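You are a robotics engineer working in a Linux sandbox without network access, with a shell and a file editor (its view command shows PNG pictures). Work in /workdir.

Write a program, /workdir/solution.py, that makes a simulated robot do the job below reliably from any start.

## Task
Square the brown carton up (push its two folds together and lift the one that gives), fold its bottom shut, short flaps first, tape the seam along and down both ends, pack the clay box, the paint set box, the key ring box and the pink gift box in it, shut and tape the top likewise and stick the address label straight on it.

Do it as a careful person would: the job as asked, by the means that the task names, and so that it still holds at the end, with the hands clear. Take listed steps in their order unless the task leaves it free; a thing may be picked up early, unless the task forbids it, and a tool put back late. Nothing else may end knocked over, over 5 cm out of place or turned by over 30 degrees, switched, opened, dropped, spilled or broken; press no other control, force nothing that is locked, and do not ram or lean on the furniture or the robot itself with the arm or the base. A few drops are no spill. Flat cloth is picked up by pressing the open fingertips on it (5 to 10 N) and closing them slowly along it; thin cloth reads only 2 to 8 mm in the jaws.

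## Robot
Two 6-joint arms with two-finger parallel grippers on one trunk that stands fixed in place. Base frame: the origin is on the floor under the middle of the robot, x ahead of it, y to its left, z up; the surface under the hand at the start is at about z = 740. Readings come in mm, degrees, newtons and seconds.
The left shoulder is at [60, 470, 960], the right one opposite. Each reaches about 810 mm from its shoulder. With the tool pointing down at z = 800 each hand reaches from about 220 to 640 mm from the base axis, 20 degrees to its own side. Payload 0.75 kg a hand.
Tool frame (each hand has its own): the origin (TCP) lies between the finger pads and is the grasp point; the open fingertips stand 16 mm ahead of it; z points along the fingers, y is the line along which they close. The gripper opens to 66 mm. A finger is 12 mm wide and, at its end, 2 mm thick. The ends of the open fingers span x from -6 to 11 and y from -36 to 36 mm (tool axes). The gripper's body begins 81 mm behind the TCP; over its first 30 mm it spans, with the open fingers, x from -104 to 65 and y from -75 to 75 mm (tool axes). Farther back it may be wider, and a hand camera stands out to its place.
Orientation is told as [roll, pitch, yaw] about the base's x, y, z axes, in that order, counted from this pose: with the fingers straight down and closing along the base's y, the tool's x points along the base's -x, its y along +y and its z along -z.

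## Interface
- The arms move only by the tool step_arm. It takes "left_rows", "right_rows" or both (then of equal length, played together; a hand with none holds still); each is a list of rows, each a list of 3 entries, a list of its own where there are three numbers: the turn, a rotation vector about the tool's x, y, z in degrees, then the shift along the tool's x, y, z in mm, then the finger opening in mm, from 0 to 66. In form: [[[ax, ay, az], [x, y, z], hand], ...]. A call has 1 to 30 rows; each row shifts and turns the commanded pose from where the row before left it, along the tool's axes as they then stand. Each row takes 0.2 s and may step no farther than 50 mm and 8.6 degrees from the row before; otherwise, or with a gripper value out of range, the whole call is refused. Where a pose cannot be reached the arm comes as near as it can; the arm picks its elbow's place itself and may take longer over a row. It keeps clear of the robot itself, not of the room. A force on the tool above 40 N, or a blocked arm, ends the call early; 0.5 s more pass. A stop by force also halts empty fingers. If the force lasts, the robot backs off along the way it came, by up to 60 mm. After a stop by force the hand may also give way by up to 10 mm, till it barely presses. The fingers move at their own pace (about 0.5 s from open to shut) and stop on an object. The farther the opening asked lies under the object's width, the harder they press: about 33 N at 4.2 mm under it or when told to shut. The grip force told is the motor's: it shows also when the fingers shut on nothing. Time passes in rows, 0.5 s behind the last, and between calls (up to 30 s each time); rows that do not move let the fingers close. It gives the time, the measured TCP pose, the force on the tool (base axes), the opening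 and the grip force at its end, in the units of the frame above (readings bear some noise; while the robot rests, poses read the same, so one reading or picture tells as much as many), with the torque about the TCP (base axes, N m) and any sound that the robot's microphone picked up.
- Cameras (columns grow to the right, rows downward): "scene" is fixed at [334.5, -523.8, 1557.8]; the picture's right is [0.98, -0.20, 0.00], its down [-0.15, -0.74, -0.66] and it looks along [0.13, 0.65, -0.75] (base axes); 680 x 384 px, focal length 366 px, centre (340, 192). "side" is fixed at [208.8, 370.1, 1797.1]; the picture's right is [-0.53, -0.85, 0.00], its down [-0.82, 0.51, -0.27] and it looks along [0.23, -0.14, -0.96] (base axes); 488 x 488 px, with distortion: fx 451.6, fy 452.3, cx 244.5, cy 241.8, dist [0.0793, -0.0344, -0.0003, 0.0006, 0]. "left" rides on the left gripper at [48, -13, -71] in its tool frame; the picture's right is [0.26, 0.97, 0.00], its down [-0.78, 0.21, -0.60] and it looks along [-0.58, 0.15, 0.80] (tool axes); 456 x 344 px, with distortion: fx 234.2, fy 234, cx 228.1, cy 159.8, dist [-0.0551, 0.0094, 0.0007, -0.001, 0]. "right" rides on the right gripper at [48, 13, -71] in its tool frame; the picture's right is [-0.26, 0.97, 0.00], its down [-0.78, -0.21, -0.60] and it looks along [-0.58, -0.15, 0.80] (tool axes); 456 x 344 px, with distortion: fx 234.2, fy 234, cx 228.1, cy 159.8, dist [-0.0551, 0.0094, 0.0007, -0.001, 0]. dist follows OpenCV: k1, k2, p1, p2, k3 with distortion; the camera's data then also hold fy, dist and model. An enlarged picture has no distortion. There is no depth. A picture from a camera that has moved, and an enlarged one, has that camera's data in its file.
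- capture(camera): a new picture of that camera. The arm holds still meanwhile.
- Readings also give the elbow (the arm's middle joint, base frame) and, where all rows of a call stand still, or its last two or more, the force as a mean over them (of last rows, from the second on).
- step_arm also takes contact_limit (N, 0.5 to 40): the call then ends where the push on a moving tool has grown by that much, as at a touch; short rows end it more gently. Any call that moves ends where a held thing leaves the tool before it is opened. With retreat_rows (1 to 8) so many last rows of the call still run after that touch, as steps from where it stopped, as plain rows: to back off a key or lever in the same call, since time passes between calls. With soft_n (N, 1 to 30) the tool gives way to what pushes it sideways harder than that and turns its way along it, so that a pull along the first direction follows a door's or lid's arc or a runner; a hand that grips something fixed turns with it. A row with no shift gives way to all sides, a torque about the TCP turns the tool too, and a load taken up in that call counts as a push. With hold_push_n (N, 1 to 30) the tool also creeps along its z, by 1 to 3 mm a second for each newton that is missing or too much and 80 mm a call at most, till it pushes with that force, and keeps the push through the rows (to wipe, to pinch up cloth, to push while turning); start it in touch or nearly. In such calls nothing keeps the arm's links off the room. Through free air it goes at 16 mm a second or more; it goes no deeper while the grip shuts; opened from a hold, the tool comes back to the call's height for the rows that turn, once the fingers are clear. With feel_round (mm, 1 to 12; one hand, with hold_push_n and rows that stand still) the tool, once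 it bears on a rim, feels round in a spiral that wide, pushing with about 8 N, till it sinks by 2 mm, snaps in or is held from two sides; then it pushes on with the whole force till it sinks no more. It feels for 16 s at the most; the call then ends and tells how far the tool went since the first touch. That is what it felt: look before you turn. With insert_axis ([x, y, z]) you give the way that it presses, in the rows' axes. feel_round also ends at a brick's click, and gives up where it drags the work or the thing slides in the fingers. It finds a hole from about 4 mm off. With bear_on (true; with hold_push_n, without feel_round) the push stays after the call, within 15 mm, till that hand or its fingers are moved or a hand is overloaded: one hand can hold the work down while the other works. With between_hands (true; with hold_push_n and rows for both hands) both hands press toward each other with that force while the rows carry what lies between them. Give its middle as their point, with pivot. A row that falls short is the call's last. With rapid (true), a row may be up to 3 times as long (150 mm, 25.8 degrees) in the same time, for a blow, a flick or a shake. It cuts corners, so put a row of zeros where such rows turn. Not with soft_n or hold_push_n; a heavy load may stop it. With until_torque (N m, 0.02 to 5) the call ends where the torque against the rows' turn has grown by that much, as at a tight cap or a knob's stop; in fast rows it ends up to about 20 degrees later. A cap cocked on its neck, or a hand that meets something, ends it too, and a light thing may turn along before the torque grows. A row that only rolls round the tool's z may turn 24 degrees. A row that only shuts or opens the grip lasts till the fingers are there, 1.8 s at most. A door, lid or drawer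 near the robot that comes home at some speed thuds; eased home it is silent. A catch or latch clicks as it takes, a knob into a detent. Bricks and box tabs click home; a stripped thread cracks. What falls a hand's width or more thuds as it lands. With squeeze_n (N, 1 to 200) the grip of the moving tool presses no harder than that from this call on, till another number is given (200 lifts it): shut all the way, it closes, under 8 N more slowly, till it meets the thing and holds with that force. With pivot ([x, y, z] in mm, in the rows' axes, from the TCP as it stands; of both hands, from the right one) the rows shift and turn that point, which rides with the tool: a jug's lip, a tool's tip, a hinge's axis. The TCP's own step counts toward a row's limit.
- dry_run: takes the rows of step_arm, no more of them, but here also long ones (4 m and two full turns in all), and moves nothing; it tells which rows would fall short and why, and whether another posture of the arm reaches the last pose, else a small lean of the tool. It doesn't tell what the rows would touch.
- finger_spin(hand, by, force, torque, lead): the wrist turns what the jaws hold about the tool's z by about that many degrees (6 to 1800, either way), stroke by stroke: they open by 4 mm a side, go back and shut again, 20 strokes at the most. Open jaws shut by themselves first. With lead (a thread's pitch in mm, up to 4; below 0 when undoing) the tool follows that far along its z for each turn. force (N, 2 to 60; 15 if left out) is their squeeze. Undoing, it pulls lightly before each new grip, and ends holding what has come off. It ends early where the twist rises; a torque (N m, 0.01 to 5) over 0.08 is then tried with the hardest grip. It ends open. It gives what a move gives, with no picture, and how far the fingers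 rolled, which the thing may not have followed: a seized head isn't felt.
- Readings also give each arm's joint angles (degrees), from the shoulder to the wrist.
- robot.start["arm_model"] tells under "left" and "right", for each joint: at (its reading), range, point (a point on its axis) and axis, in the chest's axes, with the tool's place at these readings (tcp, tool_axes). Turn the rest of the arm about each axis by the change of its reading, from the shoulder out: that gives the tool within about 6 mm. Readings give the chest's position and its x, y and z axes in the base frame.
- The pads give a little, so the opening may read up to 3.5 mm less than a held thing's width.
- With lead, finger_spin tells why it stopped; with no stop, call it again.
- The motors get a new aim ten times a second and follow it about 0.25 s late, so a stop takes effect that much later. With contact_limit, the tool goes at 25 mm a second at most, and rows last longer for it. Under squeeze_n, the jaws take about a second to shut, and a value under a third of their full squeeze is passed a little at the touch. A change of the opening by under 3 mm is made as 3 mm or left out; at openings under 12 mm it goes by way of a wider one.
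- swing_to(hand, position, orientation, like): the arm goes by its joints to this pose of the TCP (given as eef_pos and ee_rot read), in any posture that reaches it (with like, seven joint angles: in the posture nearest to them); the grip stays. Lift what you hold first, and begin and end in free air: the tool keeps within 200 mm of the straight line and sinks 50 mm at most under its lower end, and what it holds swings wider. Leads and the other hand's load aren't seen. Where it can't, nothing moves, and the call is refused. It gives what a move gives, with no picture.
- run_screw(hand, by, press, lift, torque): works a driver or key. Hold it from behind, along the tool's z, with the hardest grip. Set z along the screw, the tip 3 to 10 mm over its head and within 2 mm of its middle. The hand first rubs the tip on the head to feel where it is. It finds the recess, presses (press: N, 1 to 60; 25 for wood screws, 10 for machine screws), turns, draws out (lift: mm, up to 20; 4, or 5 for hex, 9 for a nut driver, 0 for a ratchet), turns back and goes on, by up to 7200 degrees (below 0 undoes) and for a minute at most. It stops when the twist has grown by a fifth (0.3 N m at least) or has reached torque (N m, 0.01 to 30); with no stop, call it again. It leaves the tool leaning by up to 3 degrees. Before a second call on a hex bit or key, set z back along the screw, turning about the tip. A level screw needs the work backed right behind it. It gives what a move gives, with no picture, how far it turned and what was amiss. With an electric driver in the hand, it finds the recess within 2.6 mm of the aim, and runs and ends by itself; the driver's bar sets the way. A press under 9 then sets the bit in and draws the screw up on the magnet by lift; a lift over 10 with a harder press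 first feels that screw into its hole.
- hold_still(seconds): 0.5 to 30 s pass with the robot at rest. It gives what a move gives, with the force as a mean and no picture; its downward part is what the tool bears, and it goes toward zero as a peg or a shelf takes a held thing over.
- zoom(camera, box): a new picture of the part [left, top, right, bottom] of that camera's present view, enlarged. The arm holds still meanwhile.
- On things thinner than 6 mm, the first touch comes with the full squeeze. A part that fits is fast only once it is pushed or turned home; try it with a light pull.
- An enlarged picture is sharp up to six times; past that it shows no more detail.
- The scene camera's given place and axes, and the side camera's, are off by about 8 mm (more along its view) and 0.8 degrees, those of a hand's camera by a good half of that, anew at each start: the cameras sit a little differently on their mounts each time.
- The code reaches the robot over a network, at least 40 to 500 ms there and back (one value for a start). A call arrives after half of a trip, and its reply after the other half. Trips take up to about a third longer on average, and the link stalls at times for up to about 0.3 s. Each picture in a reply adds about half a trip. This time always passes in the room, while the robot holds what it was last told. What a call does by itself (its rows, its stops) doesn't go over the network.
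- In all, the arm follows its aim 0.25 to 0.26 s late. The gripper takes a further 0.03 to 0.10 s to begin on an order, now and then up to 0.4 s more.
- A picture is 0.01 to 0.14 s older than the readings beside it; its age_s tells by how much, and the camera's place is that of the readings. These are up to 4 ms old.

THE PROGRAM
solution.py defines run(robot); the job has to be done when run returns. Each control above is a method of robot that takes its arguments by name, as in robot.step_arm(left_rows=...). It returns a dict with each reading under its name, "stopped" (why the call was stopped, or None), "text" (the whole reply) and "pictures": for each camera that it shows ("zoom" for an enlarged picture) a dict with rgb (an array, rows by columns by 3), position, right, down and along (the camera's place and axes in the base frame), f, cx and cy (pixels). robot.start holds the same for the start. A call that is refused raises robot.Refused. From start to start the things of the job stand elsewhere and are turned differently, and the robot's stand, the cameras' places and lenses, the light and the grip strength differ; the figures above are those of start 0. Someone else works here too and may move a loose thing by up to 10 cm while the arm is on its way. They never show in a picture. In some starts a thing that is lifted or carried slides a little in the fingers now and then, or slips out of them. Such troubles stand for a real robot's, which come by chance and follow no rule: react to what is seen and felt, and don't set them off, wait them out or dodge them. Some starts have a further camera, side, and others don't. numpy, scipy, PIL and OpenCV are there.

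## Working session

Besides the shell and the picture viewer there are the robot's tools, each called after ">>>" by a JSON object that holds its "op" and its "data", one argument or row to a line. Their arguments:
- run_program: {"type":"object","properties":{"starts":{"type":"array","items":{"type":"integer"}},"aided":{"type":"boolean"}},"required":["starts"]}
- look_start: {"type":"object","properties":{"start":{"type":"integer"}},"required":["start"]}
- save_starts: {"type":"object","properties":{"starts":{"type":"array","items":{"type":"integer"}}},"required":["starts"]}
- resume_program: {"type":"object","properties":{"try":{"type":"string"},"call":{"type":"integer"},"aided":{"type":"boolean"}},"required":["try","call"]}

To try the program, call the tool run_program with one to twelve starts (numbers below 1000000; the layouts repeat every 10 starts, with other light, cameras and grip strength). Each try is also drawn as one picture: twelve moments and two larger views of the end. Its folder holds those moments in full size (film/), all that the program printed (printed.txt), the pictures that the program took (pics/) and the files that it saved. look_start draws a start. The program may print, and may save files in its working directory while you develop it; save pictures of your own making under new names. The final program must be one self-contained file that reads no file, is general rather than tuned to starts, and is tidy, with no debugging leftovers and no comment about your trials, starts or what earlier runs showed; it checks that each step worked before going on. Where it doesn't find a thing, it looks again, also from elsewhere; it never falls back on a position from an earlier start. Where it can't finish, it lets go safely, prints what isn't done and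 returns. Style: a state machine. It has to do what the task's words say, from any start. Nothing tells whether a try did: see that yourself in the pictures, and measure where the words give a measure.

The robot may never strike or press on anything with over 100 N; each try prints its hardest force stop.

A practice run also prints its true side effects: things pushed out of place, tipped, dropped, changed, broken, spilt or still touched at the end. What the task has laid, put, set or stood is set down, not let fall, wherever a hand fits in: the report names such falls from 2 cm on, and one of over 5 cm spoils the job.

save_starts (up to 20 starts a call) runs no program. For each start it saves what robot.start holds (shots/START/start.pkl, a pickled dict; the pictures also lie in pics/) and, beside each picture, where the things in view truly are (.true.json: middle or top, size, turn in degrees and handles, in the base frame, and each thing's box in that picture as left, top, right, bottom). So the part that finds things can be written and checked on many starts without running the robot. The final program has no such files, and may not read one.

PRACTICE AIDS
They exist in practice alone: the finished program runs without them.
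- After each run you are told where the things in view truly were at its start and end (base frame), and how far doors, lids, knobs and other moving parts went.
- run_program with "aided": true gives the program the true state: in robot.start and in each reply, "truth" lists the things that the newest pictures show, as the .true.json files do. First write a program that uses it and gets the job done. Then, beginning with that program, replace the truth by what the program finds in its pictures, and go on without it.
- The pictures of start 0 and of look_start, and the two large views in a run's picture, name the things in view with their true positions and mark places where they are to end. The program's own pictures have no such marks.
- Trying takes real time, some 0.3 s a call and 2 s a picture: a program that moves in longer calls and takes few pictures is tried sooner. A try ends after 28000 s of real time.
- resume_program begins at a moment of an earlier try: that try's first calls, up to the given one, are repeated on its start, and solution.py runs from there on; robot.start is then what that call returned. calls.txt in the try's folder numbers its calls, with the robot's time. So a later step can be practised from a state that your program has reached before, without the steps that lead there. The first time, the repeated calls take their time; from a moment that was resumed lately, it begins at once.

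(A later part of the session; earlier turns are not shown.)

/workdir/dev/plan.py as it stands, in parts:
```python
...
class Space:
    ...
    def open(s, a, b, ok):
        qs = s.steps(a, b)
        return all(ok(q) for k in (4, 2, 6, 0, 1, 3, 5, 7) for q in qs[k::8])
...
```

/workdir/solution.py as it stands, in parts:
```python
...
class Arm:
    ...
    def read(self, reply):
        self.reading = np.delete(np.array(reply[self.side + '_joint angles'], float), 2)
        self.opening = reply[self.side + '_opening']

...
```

```bash
cd /workdir/dev; cat mk.sh; ls; cmp ../solution.py clean_125.py && echo same; diff -r /tmp/src_125 src
```

```text
#!/bin/bash
cd /workdir/dev; cat src/*.py "$@" > ../solution.py
b.sh
base.py
cal.py
clean_122.py
clean_125.py
ctl.py
dry.py
dry2.py
dry_extra.py
fitarm.py
fitsag.py
fitsag2.py
fitsag3.py
fold.py
geo.py
gun.py
insp.py
kin.py
l.sh
mk.sh
mos.py
off.py
plan.py
roller.py
s1.py
s10.py
s2.py
s3.py
s4.py
s5.py
s6.py
s7.py
s8.py
s9.py
src
sub.py
t1.py
t10.py
t11.py
t12.py
t13.py
t14.py
t15.py
t16.py
t17.py
t18.py
t19.py
t2.py
t20.py
t21.py
t22.py
t23.py
t24.py
t25.py
t26.py
t27.py
t28.py
t29.py
t3.py
t30.py
t31.py
t32.py
t33.py
t34.py
t35.py
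t36.py
t37.py
t38.py
t39.py
t4.py
t40.py
t41.py
t42.py
t43.py
t44.py
t45.py
t46.py
t47.py
t48.py
t49.py
t5.py
t50.py
t51.py
t52.py
t53.py
t54.py
t55.py
t6.py
t60.py
t61.py
t62.py
t63.py
t64.py
t65.py
t66.py
t67.py
t68.py
t69.py
t7.py
t70.py
t71.py
t72.py
t73.py
t74.py
t8.py
t9.py
tt.py
u1.py
v1.py
v10.py
v11.py
v12.py
v13.py
v14.py
v15.py
v16.py
v2.py
v3.py
v4.py
v5.py
v6.py
v7.py
v8.py
v9.py
vis.py
wrap.py
wrap2.py
same
diff -r /tmp/src_125/g_job.py src/g_job.py
297c297,301
<         check(all(4.5 < arm.opening < 14 for arm in self.arm.values()), 'a short flap is not folded against its wall')
---
>         thinner, thicker = sorted(arm.opening for arm in self.arm.values())
>         boxed_in = carton.stance == UPRIGHT and self.tries and 14 <= thicker < 33
>         check(thinner > 4.5 and (thicker < 14 or boxed_in), 'a short flap is not folded against its wall')
>         if boxed_in:  # a flap that a box keeps off its wall stays flat too, once it has been held for a while
>             self.call('hold_still', seconds=15)
670c674,675
<         put = Pose(carton.point(0, aside - .3 * tilt, TABLE + floor + height + 3 + .4 * abs(tilt)),
---
>         midway = 2 - aside * cos(carton.skew)
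>         put = Pose(carton.point(midway, aside - .3 * tilt, TABLE + floor + height + 3 + .4 * abs(tilt)),
```

```bash
cd /workdir/dev; ./mk.sh; cp ../solution.py clean_129.py; rm -rf /tmp/src_129; cp -r src /tmp/src_129; python3 - <<'E'
import ast
s=open('/workdir/solution.py').read()
ast.parse(s)
print(len(s.splitlines()), max(len(l) for l in s.splitlines()))
E
grep -n "open(\|pickle\|truth\|imwrite\|np.save" ../solution.py; python3 -m pyflakes ../solution.py 2>&1 | head; sed -n 270,310p src/g_job.py; sed -n 660,700p src/g_job.py
```

```text
2054 120
1349:    def room_to_open(self, flat, goal, aside):
1363:            return self.room_to_open(place, opened[aside], aside)
python3.13: No module named pyflakes
        out = [pose.shifted(Z * 60) for pose in end_holders(carton, 90, 36)]
        away = [raised(*hand, 45) for hand in zip(SIDES, out)]
        self.move_both(*[end_holders(carton, 90, 36)] * 3, out, away, step=12)
        self.expect(carton.folded(skew=84))
        return self.true_up

    # ---- folding an end shut

    def taping_place(self):
        """Where the right arm stretches alike to both ends, and the gun's roll clears the label feeder."""
        for shift in range(0, 40, 3):
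            along = vec(-.8, .6) * (5 + shift / 2) * (self.carton.stance == UPRIGHT)
            x, y = vec(max(420, self.front + 68), self.place[LABEL][1] + 218 + shift) + along
            place = Carton(self.carton.stance, x, y, 141 + shift / 16, *self.carton.numbers[3:])
            way_of_roll = place.point(np.arange(-260, -110, 5)[:, None], 0, place.top - 60)
            if self.obstacles[LABEL].distance(way_of_roll).min() > 36:
                break
        return place

    def crease(self):
        """Fold both short flaps right against their walls, so that they stay flat, and carry the carton to the tape."""
        carton, goal = self.carton, self.taping_place()
        for side, pose in zip(SIDES, straddlers(carton, -52, -55)):
            self.go(side, raised(side, pose, 50))
        way = ((-48, -55), (-38, -55), (-10, -48), (6, -30), (9, 0), (9, 32))
        self.move_both(*[straddlers(carton, inside, depth) for inside, depth in way], step=9)
        self.move_both(*[straddlers(carton, 4, 32, 0)] * 4)
        thinner, thicker = sorted(arm.opening for arm in self.arm.values())
        boxed_in = carton.stance == UPRIGHT and self.tries and 14 <= thicker < 33
        check(thinner > 4.5 and (thicker < 14 or boxed_in), 'a short flap is not folded against its wall')
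        if boxed_in:  # a flap that a box keeps off its wall stays flat too, once it has been held for a while
            self.call('hold_still', seconds=15)
        self.move_both(*[straddlers(carton.toward(goal, k), 4, 32 - 4 * (k < 1), 0) for k in np.linspace(0, 1, 9)],
                       step=9, turn=3)
        out = straddlers(goal, 9, -10)
        away = [raised(*hand, 80, 20) for hand in zip(SIDES, out)]
        self.move_both(*[straddlers(goal, 9, 32)] * 3, out, away, step=12)
        self.expect(goal.folded(100, carton.flaps[1], 100, carton.flaps[3]))
        return self.shut

    def take_between_hands(self, z, turn):
            return self.take_box
        self.move(LEFT, pick.shifted((now.x - found)[:3] * (1, 1, 0)), step=6)
        self.settle(LEFT)
        self.grip(LEFT, 0)
        check(abs(self.left.opening - SIZES[name][1] + 1) < 5, f'the {name} is not between the fingers')
        self.left.held = np.array([(x, 0, 18, 34) for x in (-30, 0, 30)], float)
        del self.obstacles[name]
        self.shift(LEFT, Z * 60, step=10)
        return self.put_box

    def put_box(self):
        """The long boxes go on the carton's floor, the small ones on those; all keep clear of the short flaps."""
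        name, carton = self.unpacked[0], self.carton
        (_, width, height), (aside, floor, tilt) = SIZES[name], SLOTS[name]
        midway = 2 - aside * cos(carton.skew)
        put = Pose(carton.point(midway, aside - .3 * tilt, TABLE + floor + height + 3 + .4 * abs(tilt)),
                   rot(carton.t, -tilt) @ axes_zx(leaning(carton.t, 12), carton.t), 0)
        self.go(LEFT, put.shifted(Z * (985 - put.p[2])))
        self.move(LEFT, put.shifted(Z * 32))
        try:
            self.move(LEFT, put, step=5)
        except Stopped:
            check(self.left.pose.p[2] < put.p[2] + 26, f'the {name} does not go down')
        self.left.held = EMPTY
        self.grip(LEFT, width + 8)
        self.shift(LEFT, Z * 30 - carton.w * tilt / 2, Z * (930 - put.p[2]), step=12)
        return self.inspect_box

    def inspect_box(self):
        """A box is packed once its colour shows inside the carton; until then it is fetched from where it lies."""
        name, carton = self.unpacked[0], self.see_carton(sides=(LEFT,))
        inside = carton.point(*np.mgrid[-98:99:4, -62:63:4].reshape(2, -1, 1), TABLE + 60)
        for bearing, slope in ((125, 62), (150, 80)):
            for view in self.look(LEFT, carton.point(0, 0, carton.top + 26), bearing, slope, 390):
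                areas = {box: 16 * (view.sample(KINDS[box].colour, view.project(inside)) > .5).sum() for box in BOXES}
                if areas[name] - self.colours_inside[name] > .4 * np.prod(SIZES[name][:2]):
                    self.colours_inside = areas
                    self.unpacked.remove(name)
                    self.obstacles.pop(name, None)
                    return self.take_box
        return self.take_box
```

>>> {"op": "run_program", "data": {
  "starts": [150,151,152,153,154,155,156,157,158,159,160,163]
}}

```text
start 150: the program ran to its end; ended at 1073 s after 564 calls; force stops 0; side effects: none; picture: runs/129_start150/film.png
truly, at the start (base frame, mm): brown carton middle [430.0, 100.0, 742.0], turned -90.0 degrees; clay box middle [523.0, 544.0, 765.0], turned 8.0 degrees; brown carton inside top [385.0, 100.0, 818.0], turned -90.0 degrees; paint set box middle [530.0, 464.0, 763.0], turned 1.0 degrees; key ring box middle [538.0, 384.0, 761.0], turned 11.0 degrees; pink gift box middle [546.0, 305.0, 767.0], turned -2.0 degrees; address label middle [469.0, -250.0, 815.0], turned -90.0 degrees; brown carton back bottom flap middle [341.0, -50.0, 751.0], turned to 0.0 degrees (shut 90.0, open 0.0); brown carton back wall middle [430.0, -50.0, 751.0], turned to 178.0 degrees (shut 90.0, open 0.0); brown carton front bottom flap middle [341.0, 100.0, 742.0], turned to 0.0 degrees (shut 90.0, open 0.0); brown carton left bottom flap middle [345.0, 135.0, 748.0], turned to 0.0 degrees (shut 90.0, open 0.0); brown carton back top flap middle [519.0, -50.0, 751.0], turned to 0.0 degrees (shut 90.0, open 0.0); order ware board middle [529.0, 424.0, 744.0], turned 5.0 degrees; brown carton left wall middle [430.0, 135.0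, 748.0], turned to 2.0 degrees (shut 90.0, open 0.0); brown carton front top flap middle [519.0, 100.0, 742.0], turned to 0.0 degrees (shut 90.0, open 0.0); brown carton left top flap middle [515.0, 135.0, 748.0], turned to 0.0 degrees (shut 90.0, open 0.0)
truly, at the end (base frame, mm): brown carton middle [374.0, -91.0, 792.0], turned 140.0 degrees; clay box middle [438.0, -3.0, 763.0], turned -42.0 degrees; brown carton inside top [423.0, -33.0, 748.0], turned 140.0 degrees; paint set box middle [400.0, -58.0, 761.0], turned -40.0 degrees; key ring box middle [402.0, -51.0, 787.0], turned -42.0 degrees; pink gift box middle [439.0, -7.0, 797.0], turned -40.0 degrees; address label middle [413.0, -46.0, 845.0], turned -130.0 degrees; brown carton front top flap middle [398.0, -62.0, 843.0], turned to 90.5 degrees (shut 90.0, open 0.0); brown carton back top flap middle [444.0, 1.0, 843.0], turned to 90.6 degrees (shut 90.0, open 0.0); brown carton left top flap middle [477.0, -80.0, 832.0], turned to 100.8 degrees (shut 90.0, open 0.0); brown carton right top flap middle [365.0, 18.0, 831.0], turned to 101.7 degrees (shut 90.0, open 0.0); brown carton left wall middle [506.0, -103.0, 792.0], turned to 87.5 degrees (shut 90.0, open 0.0); brown carton back wall middle [468.0, 30.0, 792.0], turned to 92.5 degrees (shut 90.0, open 0.0); brown carton right wall middle [336.0, 42.0, 792.0], turned to 87.5 degrees (shut 90.0, open 0.0); brown carton front bottom flap middle [398.0, -62.0, 742.0], turned to 90.0 degrees (shut 90.0, open 0.0); brown carton left bottom flap middle [476.0, -80.0, 745.0], turned to 89.7 degrees (shut 90.0, open 0.0)
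truly, parts that move: brown carton back bottom flap turns from 90 (shut) to 0 (open) degrees: 0 at the start, -2 to 90.7 on the way, 90 at the end; brown carton back wall turns from 90 (shut) to 0 (open) degrees: 178 at the start, 71.4 to 178 on the way, 92.5 at the end; brown carton front bottom flap turns from 90 (shut) to 0 (open) degrees: 0 at the start, -2.5 to 90.8 on the way, 90 at the end; brown carton left bottom flap turns from 90 (shut) to 0 (open) degrees: 0 at the start, -0.8 to 172 on the way, 89.7 at the end; brown carton back top flap turns from 90 (shut) to 0 (open) degrees: 0 at the start, -112.7 to 90.7 on the way, 90.6 at the end; brown carton left wall turns from 90 (shut) to 0 (open) degrees: 2 at the start, 2 to 108.6 on the way, 87.5 at the end; brown carton front top flap turns from 90 (shut) to 0 (open) degrees: 0 at the start, -117.9 to 90.7 on the way, 90.5 at the end; brown carton left top flap turns from 90 (shut) to 0 (open) degrees: 0 at the start, 0 to 172 on the way, 100.8 at the end
All done.

start 151: the program ran to its end; ended at 1234 s after 591 calls; force stops 0; side effects: none; picture: runs/129_start151/film.png
truly, at the start (base frame, mm): brown carton middle [430.0, 100.0, 742.0], turned -90.0 degrees; clay box middle [464.0, 557.0, 765.0], turned -4.0 degrees; brown carton inside top [385.0, 100.0, 818.0], turned -90.0 degrees; paint set box middle [453.0, 478.0, 763.0], turned -11.0 degrees; key ring box middle [443.0, 399.0, 761.0], turned -1.0 degrees; pink gift box middle [433.0, 319.0, 767.0], turned -14.0 degrees; address label middle [469.0, -250.0, 815.0], turned -90.0 degrees; red tape gun middle [454.0, -405.0, 769.0], turned 0.0 degrees; orange t-shirt middle [694.0, -658.0, 772.0], its own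 corners (two of the hem, then the upper outer ends) [[689.0, -579.0, 741.0], [698.0, -651.0, 741.0], [596.0, -708.0, 741.0], [771.0, -604.0, 741.0]], the middle of its top edge [672.0, -742.0, 745.0], 21% lying open; order ware board middle [443.0, 439.0, 744.0], turned -7.0 degrees; door lever middle [89.0, 671.0, 1021.0], turned to -0.0 degrees (shut 0.0, open 40.0); label feeder middle [495.0, -250.0, 777.0], turned -90.0 degrees; brown carton left bottom flap middle [345.0, 135.0, 748.0], turned to 0.0 degrees (shut 90.0, open 0.0); brown carton left wall middle [430.0, 135.0, 748.0], turned to 2.0 degrees (shut 90.0, open 0.0)
truly, at the end (base frame, mm): brown carton middle [376.0, -94.0, 792.0], turned 140.0 degrees; clay box middle [442.0, -6.0, 763.0], turned -39.0 degrees; brown carton inside top [425.0, -36.0, 748.0], turned 140.0 degrees; paint set box middle [405.0, -60.0, 761.0], turned -41.0 degrees; key ring box middle [406.0, -51.0, 787.0], turned -41.0 degrees; pink gift box middle [440.0, -9.0, 797.0], turned -40.0 degrees; address label middle [416.0, -50.0, 845.0], turned -130.0 degrees; brown carton front top flap middle [400.0, -65.0, 843.0], turned to 90.5 degrees (shut 90.0, open 0.0); brown carton back top flap middle [446.0, -2.0, 843.0], turned to 90.6 degrees (shut 90.0, open 0.0); brown carton left top flap middle [479.0, -83.0, 832.0], turned to 101.5 degrees (shut 90.0, open 0.0); brown carton right top flap middle [367.0, 15.0, 832.0], turned to 101.1 degrees (shut 90.0, open 0.0); brown carton left wall middle [508.0, -106.0, 792.0], turned to 87.5 degrees (shut 90.0, open 0.0); brown carton back wall middle [470.0, 27.0, 792.0], turned to 92.5 degrees (shut 90.0, open 0.0); brown carton front bottom flap middle [400.0, -65.0, 742.0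], turned to 90.0 degrees (shut 90.0, open 0.0); brown carton right wall middle [338.0, 39.0, 792.0], turned to 87.5 degrees (shut 90.0, open 0.0); brown carton left bottom flap middle [478.0, -83.0, 745.0], turned to 89.7 degrees (shut 90.0, open 0.0)
truly, parts that move: door lever turns from 0 (shut) to 40 (open) degrees: -0 at the start, -0 to -0 on the way, -0 at the end; brown carton left bottom flap turns from 90 (shut) to 0 (open) degrees: 0 at the start, -0.5 to 172 on the way, 89.7 at the end; brown carton left wall turns from 90 (shut) to 0 (open) degrees: 2 at the start, 2 to 107.9 on the way, 87.5 at the end; brown carton front bottom flap turns from 90 (shut) to 0 (open) degrees: 0 at the start, -2.7 to 90.6 on the way, 90 at the end; brown carton left top flap turns from 90 (shut) to 0 (open) degrees: 0 at the start, 0 to 172 on the way, 101.5 at the end; brown carton front top flap turns from 90 (shut) to 0 (open) degrees: 0 at the start, -118.3 to 90.6 on the way, 90.5 at the end; brown carton back bottom flap turns from 90 (shut) to 0 (open) degrees: 0 at the start, -3.1 to 90.7 on the way, 90 at the end; brown carton back wall turns from 90 (shut) to 0 (open) degrees: 178 at the start, 72.1 to 178 on the way, 92.5 at the end
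All done.

start 152: the program ran to its end; ended at 1131 s after 569 calls; force stops 0; side effects: none; picture: runs/129_start152/film.png
truly, at the start (base frame, mm): brown carton middle [448.0, 87.0, 742.0], turned -97.0 degrees; clay box middle [449.0, 291.0, 765.0], turned 175.0 degrees; brown carton inside top [404.0, 92.0, 818.0], turned -97.0 degrees; paint set box middle [460.0, 370.0, 763.0], turned 168.0 degrees; key ring box middle [471.0, 449.0, 761.0], turned 178.0 degrees; pink gift box middle [482.0, 528.0, 767.0], turned 165.0 degrees; address label middle [481.0, -255.0, 815.0], turned -96.0 degrees; brown carton back bottom flap middle [342.0, -51.0, 751.0], turned to 0.0 degrees (shut 90.0, open 0.0); brown carton back wall middle [430.0, -62.0, 751.0], turned to 178.0 degrees (shut 90.0, open 0.0); brown carton right bottom flap middle [341.0, -87.0, 744.0], turned to -0.0 degrees (shut 90.0, open 0.0); brown carton front bottom flap middle [360.0, 98.0, 742.0], turned to 0.0 degrees (shut 90.0, open 0.0); order ware board middle [471.0, 409.0, 744.0], turned 172.0 degrees; brown carton left bottom flap middle [368.0, 132.0, 748.0], turned to 0.0 degrees (shut 90.0, open 0.0); brown carton left wall middle [452.0, 122.0, 748.0], turned to 2.0 degrees (shut 90.0, open 0.0); brown carton back top flap middle [518.0, -73.0, 751.0], turned to 0.0 degrees (shut 90.0, open 0.0); brown carton front top flap middle [536.0, 76.0, 742.0], turned to 0.0 degrees (shut 90.0, open 0.0)
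truly, at the end (base frame, mm): brown carton middle [368.0, -93.0, 792.0], turned 141.0 degrees; clay box middle [439.0, -5.0, 763.0], turned 141.0 degrees; brown carton inside top [417.0, -33.0, 748.0], turned 141.0 degrees; paint set box middle [396.0, -57.0, 761.0], turned 140.0 degrees; key ring box middle [398.0, -48.0, 787.0], turned 140.0 degrees; pink gift box middle [432.0, -10.0, 797.0], turned 141.0 degrees; address label middle [408.0, -48.0, 845.0], turned -129.0 degrees; brown carton front top flap middle [393.0, -63.0, 843.0], turned to 90.5 degrees (shut 90.0, open 0.0); brown carton back top flap middle [437.0, 0.0, 843.0], turned to 90.6 degrees (shut 90.0, open 0.0); brown carton left top flap middle [471.0, -80.0, 831.0], turned to 102.1 degrees (shut 90.0, open 0.0); brown carton right top flap middle [358.0, 17.0, 830.0], turned to 103.3 degrees (shut 90.0, open 0.0); brown carton left wall middle [501.0, -102.0, 792.0], turned to 87.5 degrees (shut 90.0, open 0.0); brown carton back wall middle [461.0, 30.0, 792.0], turned to 92.5 degrees (shut 90.0, open 0.0); brown carton right wall middle [328.0, 40.0, 792.0], turned to 87.5 degrees (shut 90.0, open 0.0); brown carton front bottom flap middle [393.0, -63.0, 742.0], turned to 90.0 degrees (shut 90.0, open 0.0); brown carton left bottom flap middle [471.0, -79.0, 745.0], turned to 89.7 degrees (shut 90.0, open 0.0)
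truly, parts that move: brown carton back bottom flap turns from 90 (shut) to 0 (open) degrees: 0 at the start, -4.3 to 90.7 on the way, 90 at the end; brown carton back wall turns from 90 (shut) to 0 (open) degrees: 178 at the start, 70.8 to 178 on the way, 92.5 at the end; brown carton right bottom flap turns from 90 (shut) to 0 (open) degrees: -0 at the start, -0.3 to 172 on the way, 89.7 at the end; brown carton front bottom flap turns from 90 (shut) to 0 (open) degrees: 0 at the start, 0 to 90.7 on the way, 90 at the end; brown carton left bottom flap turns from 90 (shut) to 0 (open) degrees: 0 at the start, -0.3 to 172 on the way, 89.7 at the end; brown carton left wall turns from 90 (shut) to 0 (open) degrees: 2 at the start, 2 to 109.2 on the way, 87.5 at the end; brown carton back top flap turns from 90 (shut) to 0 (open) degrees: 0 at the start, -113.5 to 90.8 on the way, 90.6 at the end; brown carton front top flap turns from 90 (shut) to 0 (open) degrees: 0 at the start, -118.6 to 90.7 on the way, 90.5 at the end
All done.

start 153: the program ran to its end; ended at 1245 s after 571 calls; force stops 0; side effects: none; picture: runs/129_start153/film.png
truly, at the start (base frame, mm): brown carton middle [460.0, 105.0, 742.0], turned -106.0 degrees; clay box middle [467.0, 301.0, 765.0], turned -167.0 degrees; brown carton inside top [417.0, 117.0, 818.0], turned -106.0 degrees; paint set box middle [453.0, 380.0, 763.0], turned -174.0 degrees; key ring box middle [439.0, 458.0, 761.0], turned -164.0 degrees; pink gift box middle [425.0, 537.0, 767.0], turned -177.0 degrees; address label middle [423.0, -260.0, 815.0], turned -94.0 degrees; brown carton back bottom flap middle [334.0, -15.0, 751.0], turned to 0.0 degrees (shut 90.0, open 0.0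); brown carton back wall middle [420.0, -39.0, 751.0], turned to 178.0 degrees (shut 90.0, open 0.0); brown carton right wall middle [410.0, -73.0, 744.0], turned to 2.0 degrees (shut 90.0, open 0.0); brown carton front bottom flap middle [374.0, 129.0, 742.0], turned to 0.0 degrees (shut 90.0, open 0.0); brown carton back top flap middle [505.0, -63.0, 751.0], turned to 0.0 degrees (shut 90.0, open 0.0); brown carton left bottom flap middle [387.0, 162.0, 748.0], turned to 0.0 degrees (shut 90.0, open 0.0); order ware board middle [451.0, 420.0, 744.0], turned -170.0 degrees; brown carton right top flap middle [492.0, -96.0, 744.0], turned to -0.0 degrees (shut 90.0, open 0.0); brown carton left wall middle [469.0, 139.0, 748.0], turned to 2.0 degrees (shut 90.0, open 0.0)
truly, at the end (base frame, mm): brown carton middle [373.0, -103.0, 792.0], turned 140.0 degrees; clay box middle [441.0, -17.0, 763.0], turned 140.0 degrees; brown carton inside top [422.0, -45.0, 748.0], turned 140.0 degrees; paint set box middle [398.0, -68.0, 761.0], turned 140.0 degrees; key ring box middle [401.0, -60.0, 787.0], turned 139.0 degrees; address label middle [414.0, -60.0, 845.0], turned -129.0 degrees; brown carton front top flap middle [398.0, -74.0, 843.0], turned to 90.4 degrees (shut 90.0, open 0.0); brown carton back top flap middle [442.0, -11.0, 843.0], turned to 90.7 degrees (shut 90.0, open 0.0); brown carton left top flap middle [476.0, -92.0, 831.0], turned to 101.8 degrees (shut 90.0, open 0.0); brown carton right top flap middle [364.0, 7.0, 830.0], turned to 103.4 degrees (shut 90.0, open 0.0); brown carton left wall middle [506.0, -114.0, 792.0], turned to 87.5 degrees (shut 90.0, open 0.0); brown carton back wall middle [467.0, 18.0, 792.0], turned to 92.5 degrees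 (shut 90.0, open 0.0); brown carton right wall middle [334.0, 29.0, 792.0], turned to 87.5 degrees (shut 90.0, open 0.0); brown carton front bottom flap middle [398.0, -74.0, 742.0], turned to 90.0 degrees (shut 90.0, open 0.0); brown carton left bottom flap middle [475.0, -91.0, 745.0], turned to 89.7 degrees (shut 90.0, open 0.0); brown carton back bottom flap middle [442.0, -11.0, 742.0], turned to 90.0 degrees (shut 90.0, open 0.0)
truly, parts that move: brown carton back bottom flap turns from 90 (shut) to 0 (open) degrees: 0 at the start, -3.5 to 90.7 on the way, 90 at the end; brown carton back wall turns from 90 (shut) to 0 (open) degrees: 178 at the start, 73 to 178 on the way, 92.5 at the end; brown carton right wall turns from 90 (shut) to 0 (open) degrees: 2 at the start, 2 to 107 on the way, 87.5 at the end; brown carton front bottom flap turns from 90 (shut) to 0 (open) degrees: 0 at the start, 0 to 90.7 on the way, 90 at the end; brown carton back top flap turns from 90 (shut) to 0 (open) degrees: 0 at the start, -112.1 to 90.8 on the way, 90.7 at the end; brown carton left bottom flap turns from 90 (shut) to 0 (open) degrees: 0 at the start, -0.5 to 172 on the way, 89.7 at the end; brown carton right top flap turns from 90 (shut) to 0 (open) degrees: -0 at the start, -0 to 172 on the way, 103.4 at the end; brown carton left wall turns from 90 (shut) to 0 (open) degrees: 2 at the start, 2 to 107 on the way, 87.5 at the end
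All done.

start 154: the program ran to its end; ended at 1158 s after 597 calls; force stops 0; side effects: none; picture: runs/129_start154/film.png
truly, at the start (base frame, mm): brown carton middle [430.0, 100.0, 742.0], turned -90.0 degrees; clay box middle [341.0, 411.0, 765.0], turned 111.0 degrees; brown carton inside top [385.0, 100.0, 818.0], turned -90.0 degrees; paint set box middle [417.0, 436.0, 763.0], turned 104.0 degrees; key ring box middle [493.0, 461.0, 761.0], turned 114.0 degrees; pink gift box middle [568.0, 487.0, 767.0], turned 101.0 degrees; address label middle [469.0, -250.0, 815.0], turned -90.0 degrees; order ware board middle [456.0, 444.0, 744.0], turned 108.0 degrees; brown carton left bottom flap middle [345.0, 135.0, 748.0], turned to 0.0 degrees (shut 90.0, open 0.0); brown carton back bottom flap middle [341.0, -50.0, 751.0], turned to 0.0 degrees (shut 90.0, open 0.0); brown carton left wall middle [430.0, 135.0, 748.0], turned to 2.0 degrees (shut 90.0, open 0.0); brown carton right bottom flap middle [345.0, -85.0, 744.0], turned to -0.0 degrees (shut 90.0, open 0.0); brown carton front bottom flap middle [341.0, 100.0, 742.0], turned to 0.0 degrees (shut 90.0, open 0.0); brown carton back wall middle [430.0, -50.0, 751.0], turned to 178.0 degrees (shut 90.0, open 0.0); brown carton left top flap middle [515.0, 135.0, 748.0], turned to 0.0 degrees (shut 90.0, open 0.0); brown carton right wall middle [430.0, -85.0, 744.0], turned to 2.0 degrees (shut 90.0, open 0.0)
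truly, at the end (base frame, mm): brown carton middle [374.0, -91.0, 792.0], turned 140.0 degrees; clay box middle [443.0, -7.0, 763.0], turned 141.0 degrees; brown carton inside top [423.0, -32.0, 748.0], turned 140.0 degrees; paint set box middle [402.0, -57.0, 761.0], turned 138.0 degrees; key ring box middle [404.0, -49.0, 787.0], turned 141.0 degrees; pink gift box middle [437.0, -8.0, 797.0], turned 48.0 degrees; address label middle [411.0, -46.0, 845.0], turned -129.0 degrees; brown carton front top flap middle [399.0, -62.0, 843.0], turned to 90.5 degrees (shut 90.0, open 0.0); brown carton back top flap middle [444.0, 1.0, 843.0], turned to 90.7 degrees (shut 90.0, open 0.0); brown carton left top flap middle [478.0, -79.0, 831.0], turned to 101.9 degrees (shut 90.0, open 0.0); brown carton right top flap middle [364.0, 18.0, 831.0], turned to 102.5 degrees (shut 90.0, open 0.0); brown carton left wall middle [508.0, -101.0, 792.0], turned to 88.0 degrees (shut 90.0, open 0.0); brown carton back wall middle [468.0, 31.0, 792.0], turned to 92.0 degrees (shut 90.0, open 0.0); brown carton front bottom flap middle [399.0, -62.0, 742.0], turned to 90.0 degrees (shut 90.0, open 0.0); brown carton right wall middle [335.0, 41.0, 792.0], turned to 88.0 degrees (shut 90.0, open 0.0); brown carton left bottom flap middle [477.0, -78.0, 745.0], turned to 89.7 degrees (shut 90.0, open 0.0)
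truly, parts that move: brown carton left bottom flap turns from 90 (shut) to 0 (open) degrees: 0 at the start, -0.8 to 172 on the way, 89.7 at the end; brown carton back bottom flap turns from 90 (shut) to 0 (open) degrees: 0 at the start, -2.9 to 90.8 on the way, 90 at the end; brown carton left wall turns from 90 (shut) to 0 (open) degrees: 2 at the start, 2 to 109.4 on the way, 88 at the end; brown carton right bottom flap turns from 90 (shut) to 0 (open) degrees: -0 at the start, -0.7 to 172 on the way, 89.7 at the end; brown carton front bottom flap turns from 90 (shut) to 0 (open) degrees: 0 at the start, -4.1 to 90.9 on the way, 90 at the end; brown carton back wall turns from 90 (shut) to 0 (open) degrees: 178 at the start, 70.6 to 178 on the way, 92 at the end; brown carton left top flap turns from 90 (shut) to 0 (open) degrees: 0 at the start, 0 to 172 on the way, 101.9 at the end; brown carton right wall turns from 90 (shut) to 0 (open) degrees: 2 at the start, 2 to 109.4 on the way, 88 at the end
All done.

start 155: the program ran to its end; ended at 1087 s after 578 calls; force stops 0; side effects: none; picture: runs/129_start155/film.png
truly, at the start (base frame, mm): brown carton middle [480.0, 100.0, 742.0], turned -90.0 degrees; clay box middle [462.0, 573.0, 765.0], turned 0.0 degrees; brown carton inside top [435.0, 100.0, 818.0], turned -90.0 degrees; paint set box middle [458.0, 494.0, 763.0], turned -7.0 degrees; key ring box middle [454.0, 414.0, 761.0], turned 3.0 degrees; pink gift box middle [451.0, 334.0, 767.0], turned -10.0 degrees; address label middle [519.0, -250.0, 815.0], turned -90.0 degrees; red tape gun middle [504.0, -405.0, 769.0], turned 0.0 degrees; order ware board middle [451.0, 454.0, 744.0], turned -3.0 degrees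; brown carton left bottom flap middle [395.0, 135.0, 748.0], turned to 0.0 degrees (shut 90.0, open 0.0); brown carton left wall middle [480.0, 135.0, 748.0], turned to 2.0 degrees (shut 90.0, open 0.0); brown carton front bottom flap middle [391.0, 100.0, 742.0], turned to 0.0 degrees (shut 90.0, open 0.0); orange t-shirt middle [744.0, -658.0, 772.0], its own corners (two of the hem, then the upper outer ends) [[739.0, -579.0, 741.0], [748.0, -651.0, 741.0], [646.0, -708.0, 741.0], [821.0, -604.0, 741.0]], the middle of its top edge [722.0, -742.0, 745.0], 21% lying open; brown carton left top flap middle [565.0, 135.0, 748.0], turned to 0.0 degrees (shut 90.0, open 0.0); door lever middle [139.0, 671.0, 1021.0], turned to -0.0 degrees (shut 0.0, open 40.0); label feeder middle [545.0, -250.0, 777.0], turned -90.0 degrees
truly, at the end (base frame, mm): brown carton middle [364.0, -58.0, 792.0], turned 141.0 degrees; clay box middle [427.0, 31.0, 763.0], turned -39.0 degrees; brown carton inside top [411.0, 2.0, 748.0], turned 141.0 degrees; paint set box middle [389.0, -23.0, 761.0], turned -37.0 degrees; key ring box middle [388.0, -19.0, 787.0], turned -36.0 degrees; pink gift box middle [420.0, 29.0, 797.0], turned -40.0 degrees; address label middle [400.0, -11.0, 845.0], turned -128.0 degrees; brown carton front top flap middle [387.0, -28.0, 843.0], turned to 90.4 degrees (shut 90.0, open 0.0); brown carton back top flap middle [431.0, 36.0, 843.0], turned to 90.6 degrees (shut 90.0, open 0.0); brown carton left top flap middle [466.0, -43.0, 833.0], turned to 98.8 degrees (shut 90.0, open 0.0); brown carton right top flap middle [352.0, 52.0, 831.0], turned to 102.3 degrees (shut 90.0, open 0.0); brown carton left wall middle [497.0, -66.0, 792.0], turned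 to 87.6 degrees (shut 90.0, open 0.0); brown carton back wall middle [455.0, 66.0, 792.0], turned to 92.4 degrees (shut 90.0, open 0.0); brown carton right wall middle [322.0, 74.0, 792.0], turned to 87.6 degrees (shut 90.0, open 0.0); brown carton front bottom flap middle [387.0, -28.0, 742.0], turned to 90.0 degrees (shut 90.0, open 0.0); brown carton left bottom flap middle [466.0, -43.0, 745.0], turned to 89.7 degrees (shut 90.0, open 0.0)
truly, parts that move: brown carton left bottom flap turns from 90 (shut) to 0 (open) degrees: 0 at the start, -0.2 to 172 on the way, 89.7 at the end; brown carton left wall turns from 90 (shut) to 0 (open) degrees: 2 at the start, 2 to 107.7 on the way, 87.6 at the end; brown carton front bottom flap turns from 90 (shut) to 0 (open) degrees: 0 at the start, 0 to 90.7 on the way, 90 at the end; brown carton left top flap turns from 90 (shut) to 0 (open) degrees: 0 at the start, 0 to 172 on the way, 98.8 at the end; door lever turns from 0 (shut) to 40 (open) degrees: -0 at the start, -0 to -0 on the way, -0 at the end; brown carton front top flap turns from 90 (shut) to 0 (open) degrees: 0 at the start, -118.8 to 90.6 on the way, 90.4 at the end; brown carton back bottom flap turns from 90 (shut) to 0 (open) degrees: 0 at the start, -3.2 to 90.6 on the way, 90 at the end; brown carton back wall turns from 90 (shut) to 0 (open) degrees: 178 at the start, 72.3 to 178 on the way, 92.4 at the end
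All done.

start 156: the program ran to its end; ended at 1441 s after 603 calls; force stops 0; side effects: none; picture: runs/129_start156/film.png
truly, at the start (base frame, mm): brown carton middle [430.0, 100.0, 742.0], turned -90.0 degrees; clay box middle [433.0, 285.0, 765.0], turned 179.0 degrees; brown carton inside top [385.0, 100.0, 818.0], turned -90.0 degrees; paint set box middle [439.0, 364.0, 763.0], turned 172.0 degrees; key ring box middle [445.0, 444.0, 761.0], turned -178.0 degrees; pink gift box middle [451.0, 524.0, 767.0], turned 169.0 degrees; address label middle [469.0, -250.0, 815.0], turned -90.0 degrees; red tape gun middle [455.0, -405.0, 769.0], turned 0.0 degrees; order ware board middle [447.0, 404.0, 744.0], turned 176.0 degrees; orange t-shirt middle [694.0, -658.0, 772.0], its own corners (two of the hem, then the upper outer ends) [[690.0, -579.0, 741.0], [698.0, -651.0, 741.0], [596.0, -707.0, 741.0], [771.0, -603.0, 741.0]], the middle of its top edge [672.0, -742.0, 745.0], 21% lying open; brown carton left bottom flap middle [345.0, 135.0, 748.0], turned to 0.0 degrees (shut 90.0, open 0.0); brown carton left wall middle [430.0, 135.0, 748.0], turned to 2.0 degrees (shut 90.0, open 0.0); label feeder middle [495.0, -250.0, 777.0], turned -90.0 degrees; brown carton left top flap middle [515.0, 135.0, 748.0], turned to 0.0 degrees (shut 90.0, open 0.0); brown carton front bottom flap middle [341.0, 100.0, 742.0], turned to 0.0 degrees (shut 90.0, open 0.0); door lever middle [89.0, 671.0, 1021.0], turned to -0.0 degrees (shut 0.0, open 40.0)
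truly, at the end (base frame, mm): brown carton middle [376.0, -92.0, 792.0], turned 140.0 degrees; clay box middle [447.0, -6.0, 763.0], turned 139.0 degrees; brown carton inside top [425.0, -33.0, 748.0], turned 140.0 degrees; paint set box middle [402.0, -56.0, 761.0], turned 142.0 degrees; key ring box middle [403.0, -51.0, 787.0], turned 142.0 degrees; pink gift box middle [437.0, -6.0, 797.0], turned 140.0 degrees; address label middle [413.0, -47.0, 845.0], turned -129.0 degrees; brown carton front top flap middle [400.0, -63.0, 843.0], turned to 90.4 degrees (shut 90.0, open 0.0); brown carton back top flap middle [445.0, 1.0, 843.0], turned to 90.6 degrees (shut 90.0, open 0.0); brown carton left top flap middle [479.0, -80.0, 832.0], turned to 100.6 degrees (shut 90.0, open 0.0); brown carton right top flap middle [366.0, 17.0, 832.0], turned to 100.7 degrees (shut 90.0, open 0.0); brown carton left wall middle [509.0, -102.0, 792.0], turned to 87.5 degrees (shut 90.0, open 0.0); brown carton back wall middle [469.0, 30.0, 792.0], turned to 92.5 degrees (shut 90.0, open 0.0); brown carton right wall middle [336.0, 40.0, 792.0], turned to 87.5 degrees (shut 90.0, open 0.0); brown carton front bottom flap middle [400.0, -63.0, 742.0], turned to 90.0 degrees (shut 90.0, open 0.0); brown carton left bottom flap middle [478.0, -79.0, 745.0], turned to 89.7 degrees (shut 90.0, open 0.0)
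truly, parts that move: brown carton left bottom flap turns from 90 (shut) to 0 (open) degrees: 0 at the start, -1.4 to 172 on the way, 89.7 at the end; brown carton left wall turns from 90 (shut) to 0 (open) degrees: 2 at the start, 2 to 109.3 on the way, 87.5 at the end; brown carton left top flap turns from 90 (shut) to 0 (open) degrees: 0 at the start, 0 to 172 on the way, 100.6 at the end; brown carton front bottom flap turns from 90 (shut) to 0 (open) degrees: 0 at the start, -2.7 to 90.7 on the way, 90 at the end; door lever turns from 0 (shut) to 40 (open) degrees: -0 at the start, -0 to -0 on the way, -0 at the end; brown carton front top flap turns from 90 (shut) to 0 (open) degrees: 0 at the start, -119.1 to 90.7 on the way, 90.4 at the end; brown carton back bottom flap turns from 90 (shut) to 0 (open) degrees: 0 at the start, -3.3 to 90.8 on the way, 90 at the end; brown carton back wall turns from 90 (shut) to 0 (open) degrees: 178 at the start, 70.7 to 178 on the way, 92.5 at the end
All done.

start 157: the program ran to its end; ended at 1112 s after 549 calls; force stops 0; side effects: none; picture: runs/129_start157/film.png
truly, at the start (base frame, mm): brown carton middle [449.0, 87.0, 742.0], turned -80.0 degrees; clay box middle [425.0, 521.0, 765.0], turned 31.0 degrees; brown carton inside top [405.0, 80.0, 818.0], turned -80.0 degrees; paint set box middle [463.0, 450.0, 763.0], turned 24.0 degrees; key ring box middle [502.0, 380.0, 761.0], turned 34.0 degrees; pink gift box middle [540.0, 310.0, 767.0], turned 21.0 degrees; address label middle [440.0, -253.0, 815.0], turned -91.0 degrees; order ware board middle [478.0, 413.0, 744.0], turned 28.0 degrees; brown carton back bottom flap middle [388.0, -76.0, 751.0], turned to 0.0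 degrees (shut 90.0, open 0.0); brown carton front bottom flap middle [362.0, 72.0, 742.0], turned to 0.0 degrees (shut 90.0, open 0.0); brown carton left bottom flap middle [359.0, 107.0, 748.0], turned to 0.0 degrees (shut 90.0, open 0.0); brown carton left wall middle [443.0, 122.0, 748.0], turned to 2.0 degrees (shut 90.0, open 0.0); brown carton left top flap middle [527.0, 137.0, 748.0], turned to 0.0 degrees (shut 90.0, open 0.0); brown carton back wall middle [475.0, -60.0, 751.0], turned to 178.0 degrees (shut 90.0, open 0.0); brown carton right wall middle [481.0, -95.0, 744.0], turned to 2.0 degrees (shut 90.0, open 0.0); brown carton front top flap middle [537.0, 103.0, 742.0], turned to 0.0 degrees (shut 90.0, open 0.0)
truly, at the end (base frame, mm): brown carton middle [369.0, -96.0, 792.0], turned 139.0 degrees; brown carton inside top [419.0, -37.0, 748.0], turned 139.0 degrees; paint set box middle [401.0, -65.0, 761.0], turned -40.0 degrees; key ring box middle [403.0, -57.0, 787.0], turned -42.0 degrees; pink gift box middle [434.0, -14.0, 797.0], turned 52.0 degrees; address label middle [409.0, -52.0, 845.0], turned -129.0 degrees; brown carton front top flap middle [394.0, -67.0, 843.0], turned to 90.4 degrees (shut 90.0, open 0.0); brown carton back top flap middle [439.0, -4.0, 843.0], turned to 90.6 degrees (shut 90.0, open 0.0); brown carton left top flap middle [472.0, -85.0, 832.0], turned to 101.2 degrees (shut 90.0, open 0.0); brown carton right top flap middle [361.0, 14.0, 832.0], turned to 101.5 degrees (shut 90.0, open 0.0); brown carton left wall middle [501.0, -108.0, 792.0], turned to 87.5 degrees (shut 90.0, open 0.0); brown carton back wall middle [464.0, 25.0, 792.0], turned to 92.5 degrees (shut 90.0, open 0.0); brown carton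 front bottom flap middle [394.0, -67.0, 742.0], turned to 90.0 degrees (shut 90.0, open 0.0); brown carton right wall middle [331.0, 37.0, 792.0], turned to 87.5 degrees (shut 90.0, open 0.0); brown carton left bottom flap middle [471.0, -84.0, 745.0], turned to 89.7 degrees (shut 90.0, open 0.0); brown carton back bottom flap middle [439.0, -4.0, 742.0], turned to 90.0 degrees (shut 90.0, open 0.0)
truly, parts that move: brown carton back bottom flap turns from 90 (shut) to 0 (open) degrees: 0 at the start, -3.1 to 90.7 on the way, 90 at the end; brown carton front bottom flap turns from 90 (shut) to 0 (open) degrees: 0 at the start, -3.7 to 90.7 on the way, 90 at the end; brown carton left bottom flap turns from 90 (shut) to 0 (open) degrees: 0 at the start, -1.2 to 172 on the way, 89.7 at the end; brown carton left wall turns from 90 (shut) to 0 (open) degrees: 2 at the start, 2 to 109.3 on the way, 87.5 at the end; brown carton left top flap turns from 90 (shut) to 0 (open) degrees: 0 at the start, 0 to 172 on the way, 101.2 at the end; brown carton back wall turns from 90 (shut) to 0 (open) degrees: 178 at the start, 70.7 to 178 on the way, 92.5 at the end; brown carton right wall turns from 90 (shut) to 0 (open) degrees: 2 at the start, 2 to 109.3 on the way, 87.5 at the end; brown carton front top flap turns from 90 (shut) to 0 (open) degrees: 0 at the start, -117.8 to 90.6 on the way, 90.4 at the end
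All done.

start 158: the program ran to its end; ended at 1092 s after 562 calls; force stops 0; side effects: none; picture: runs/129_start158/film.png
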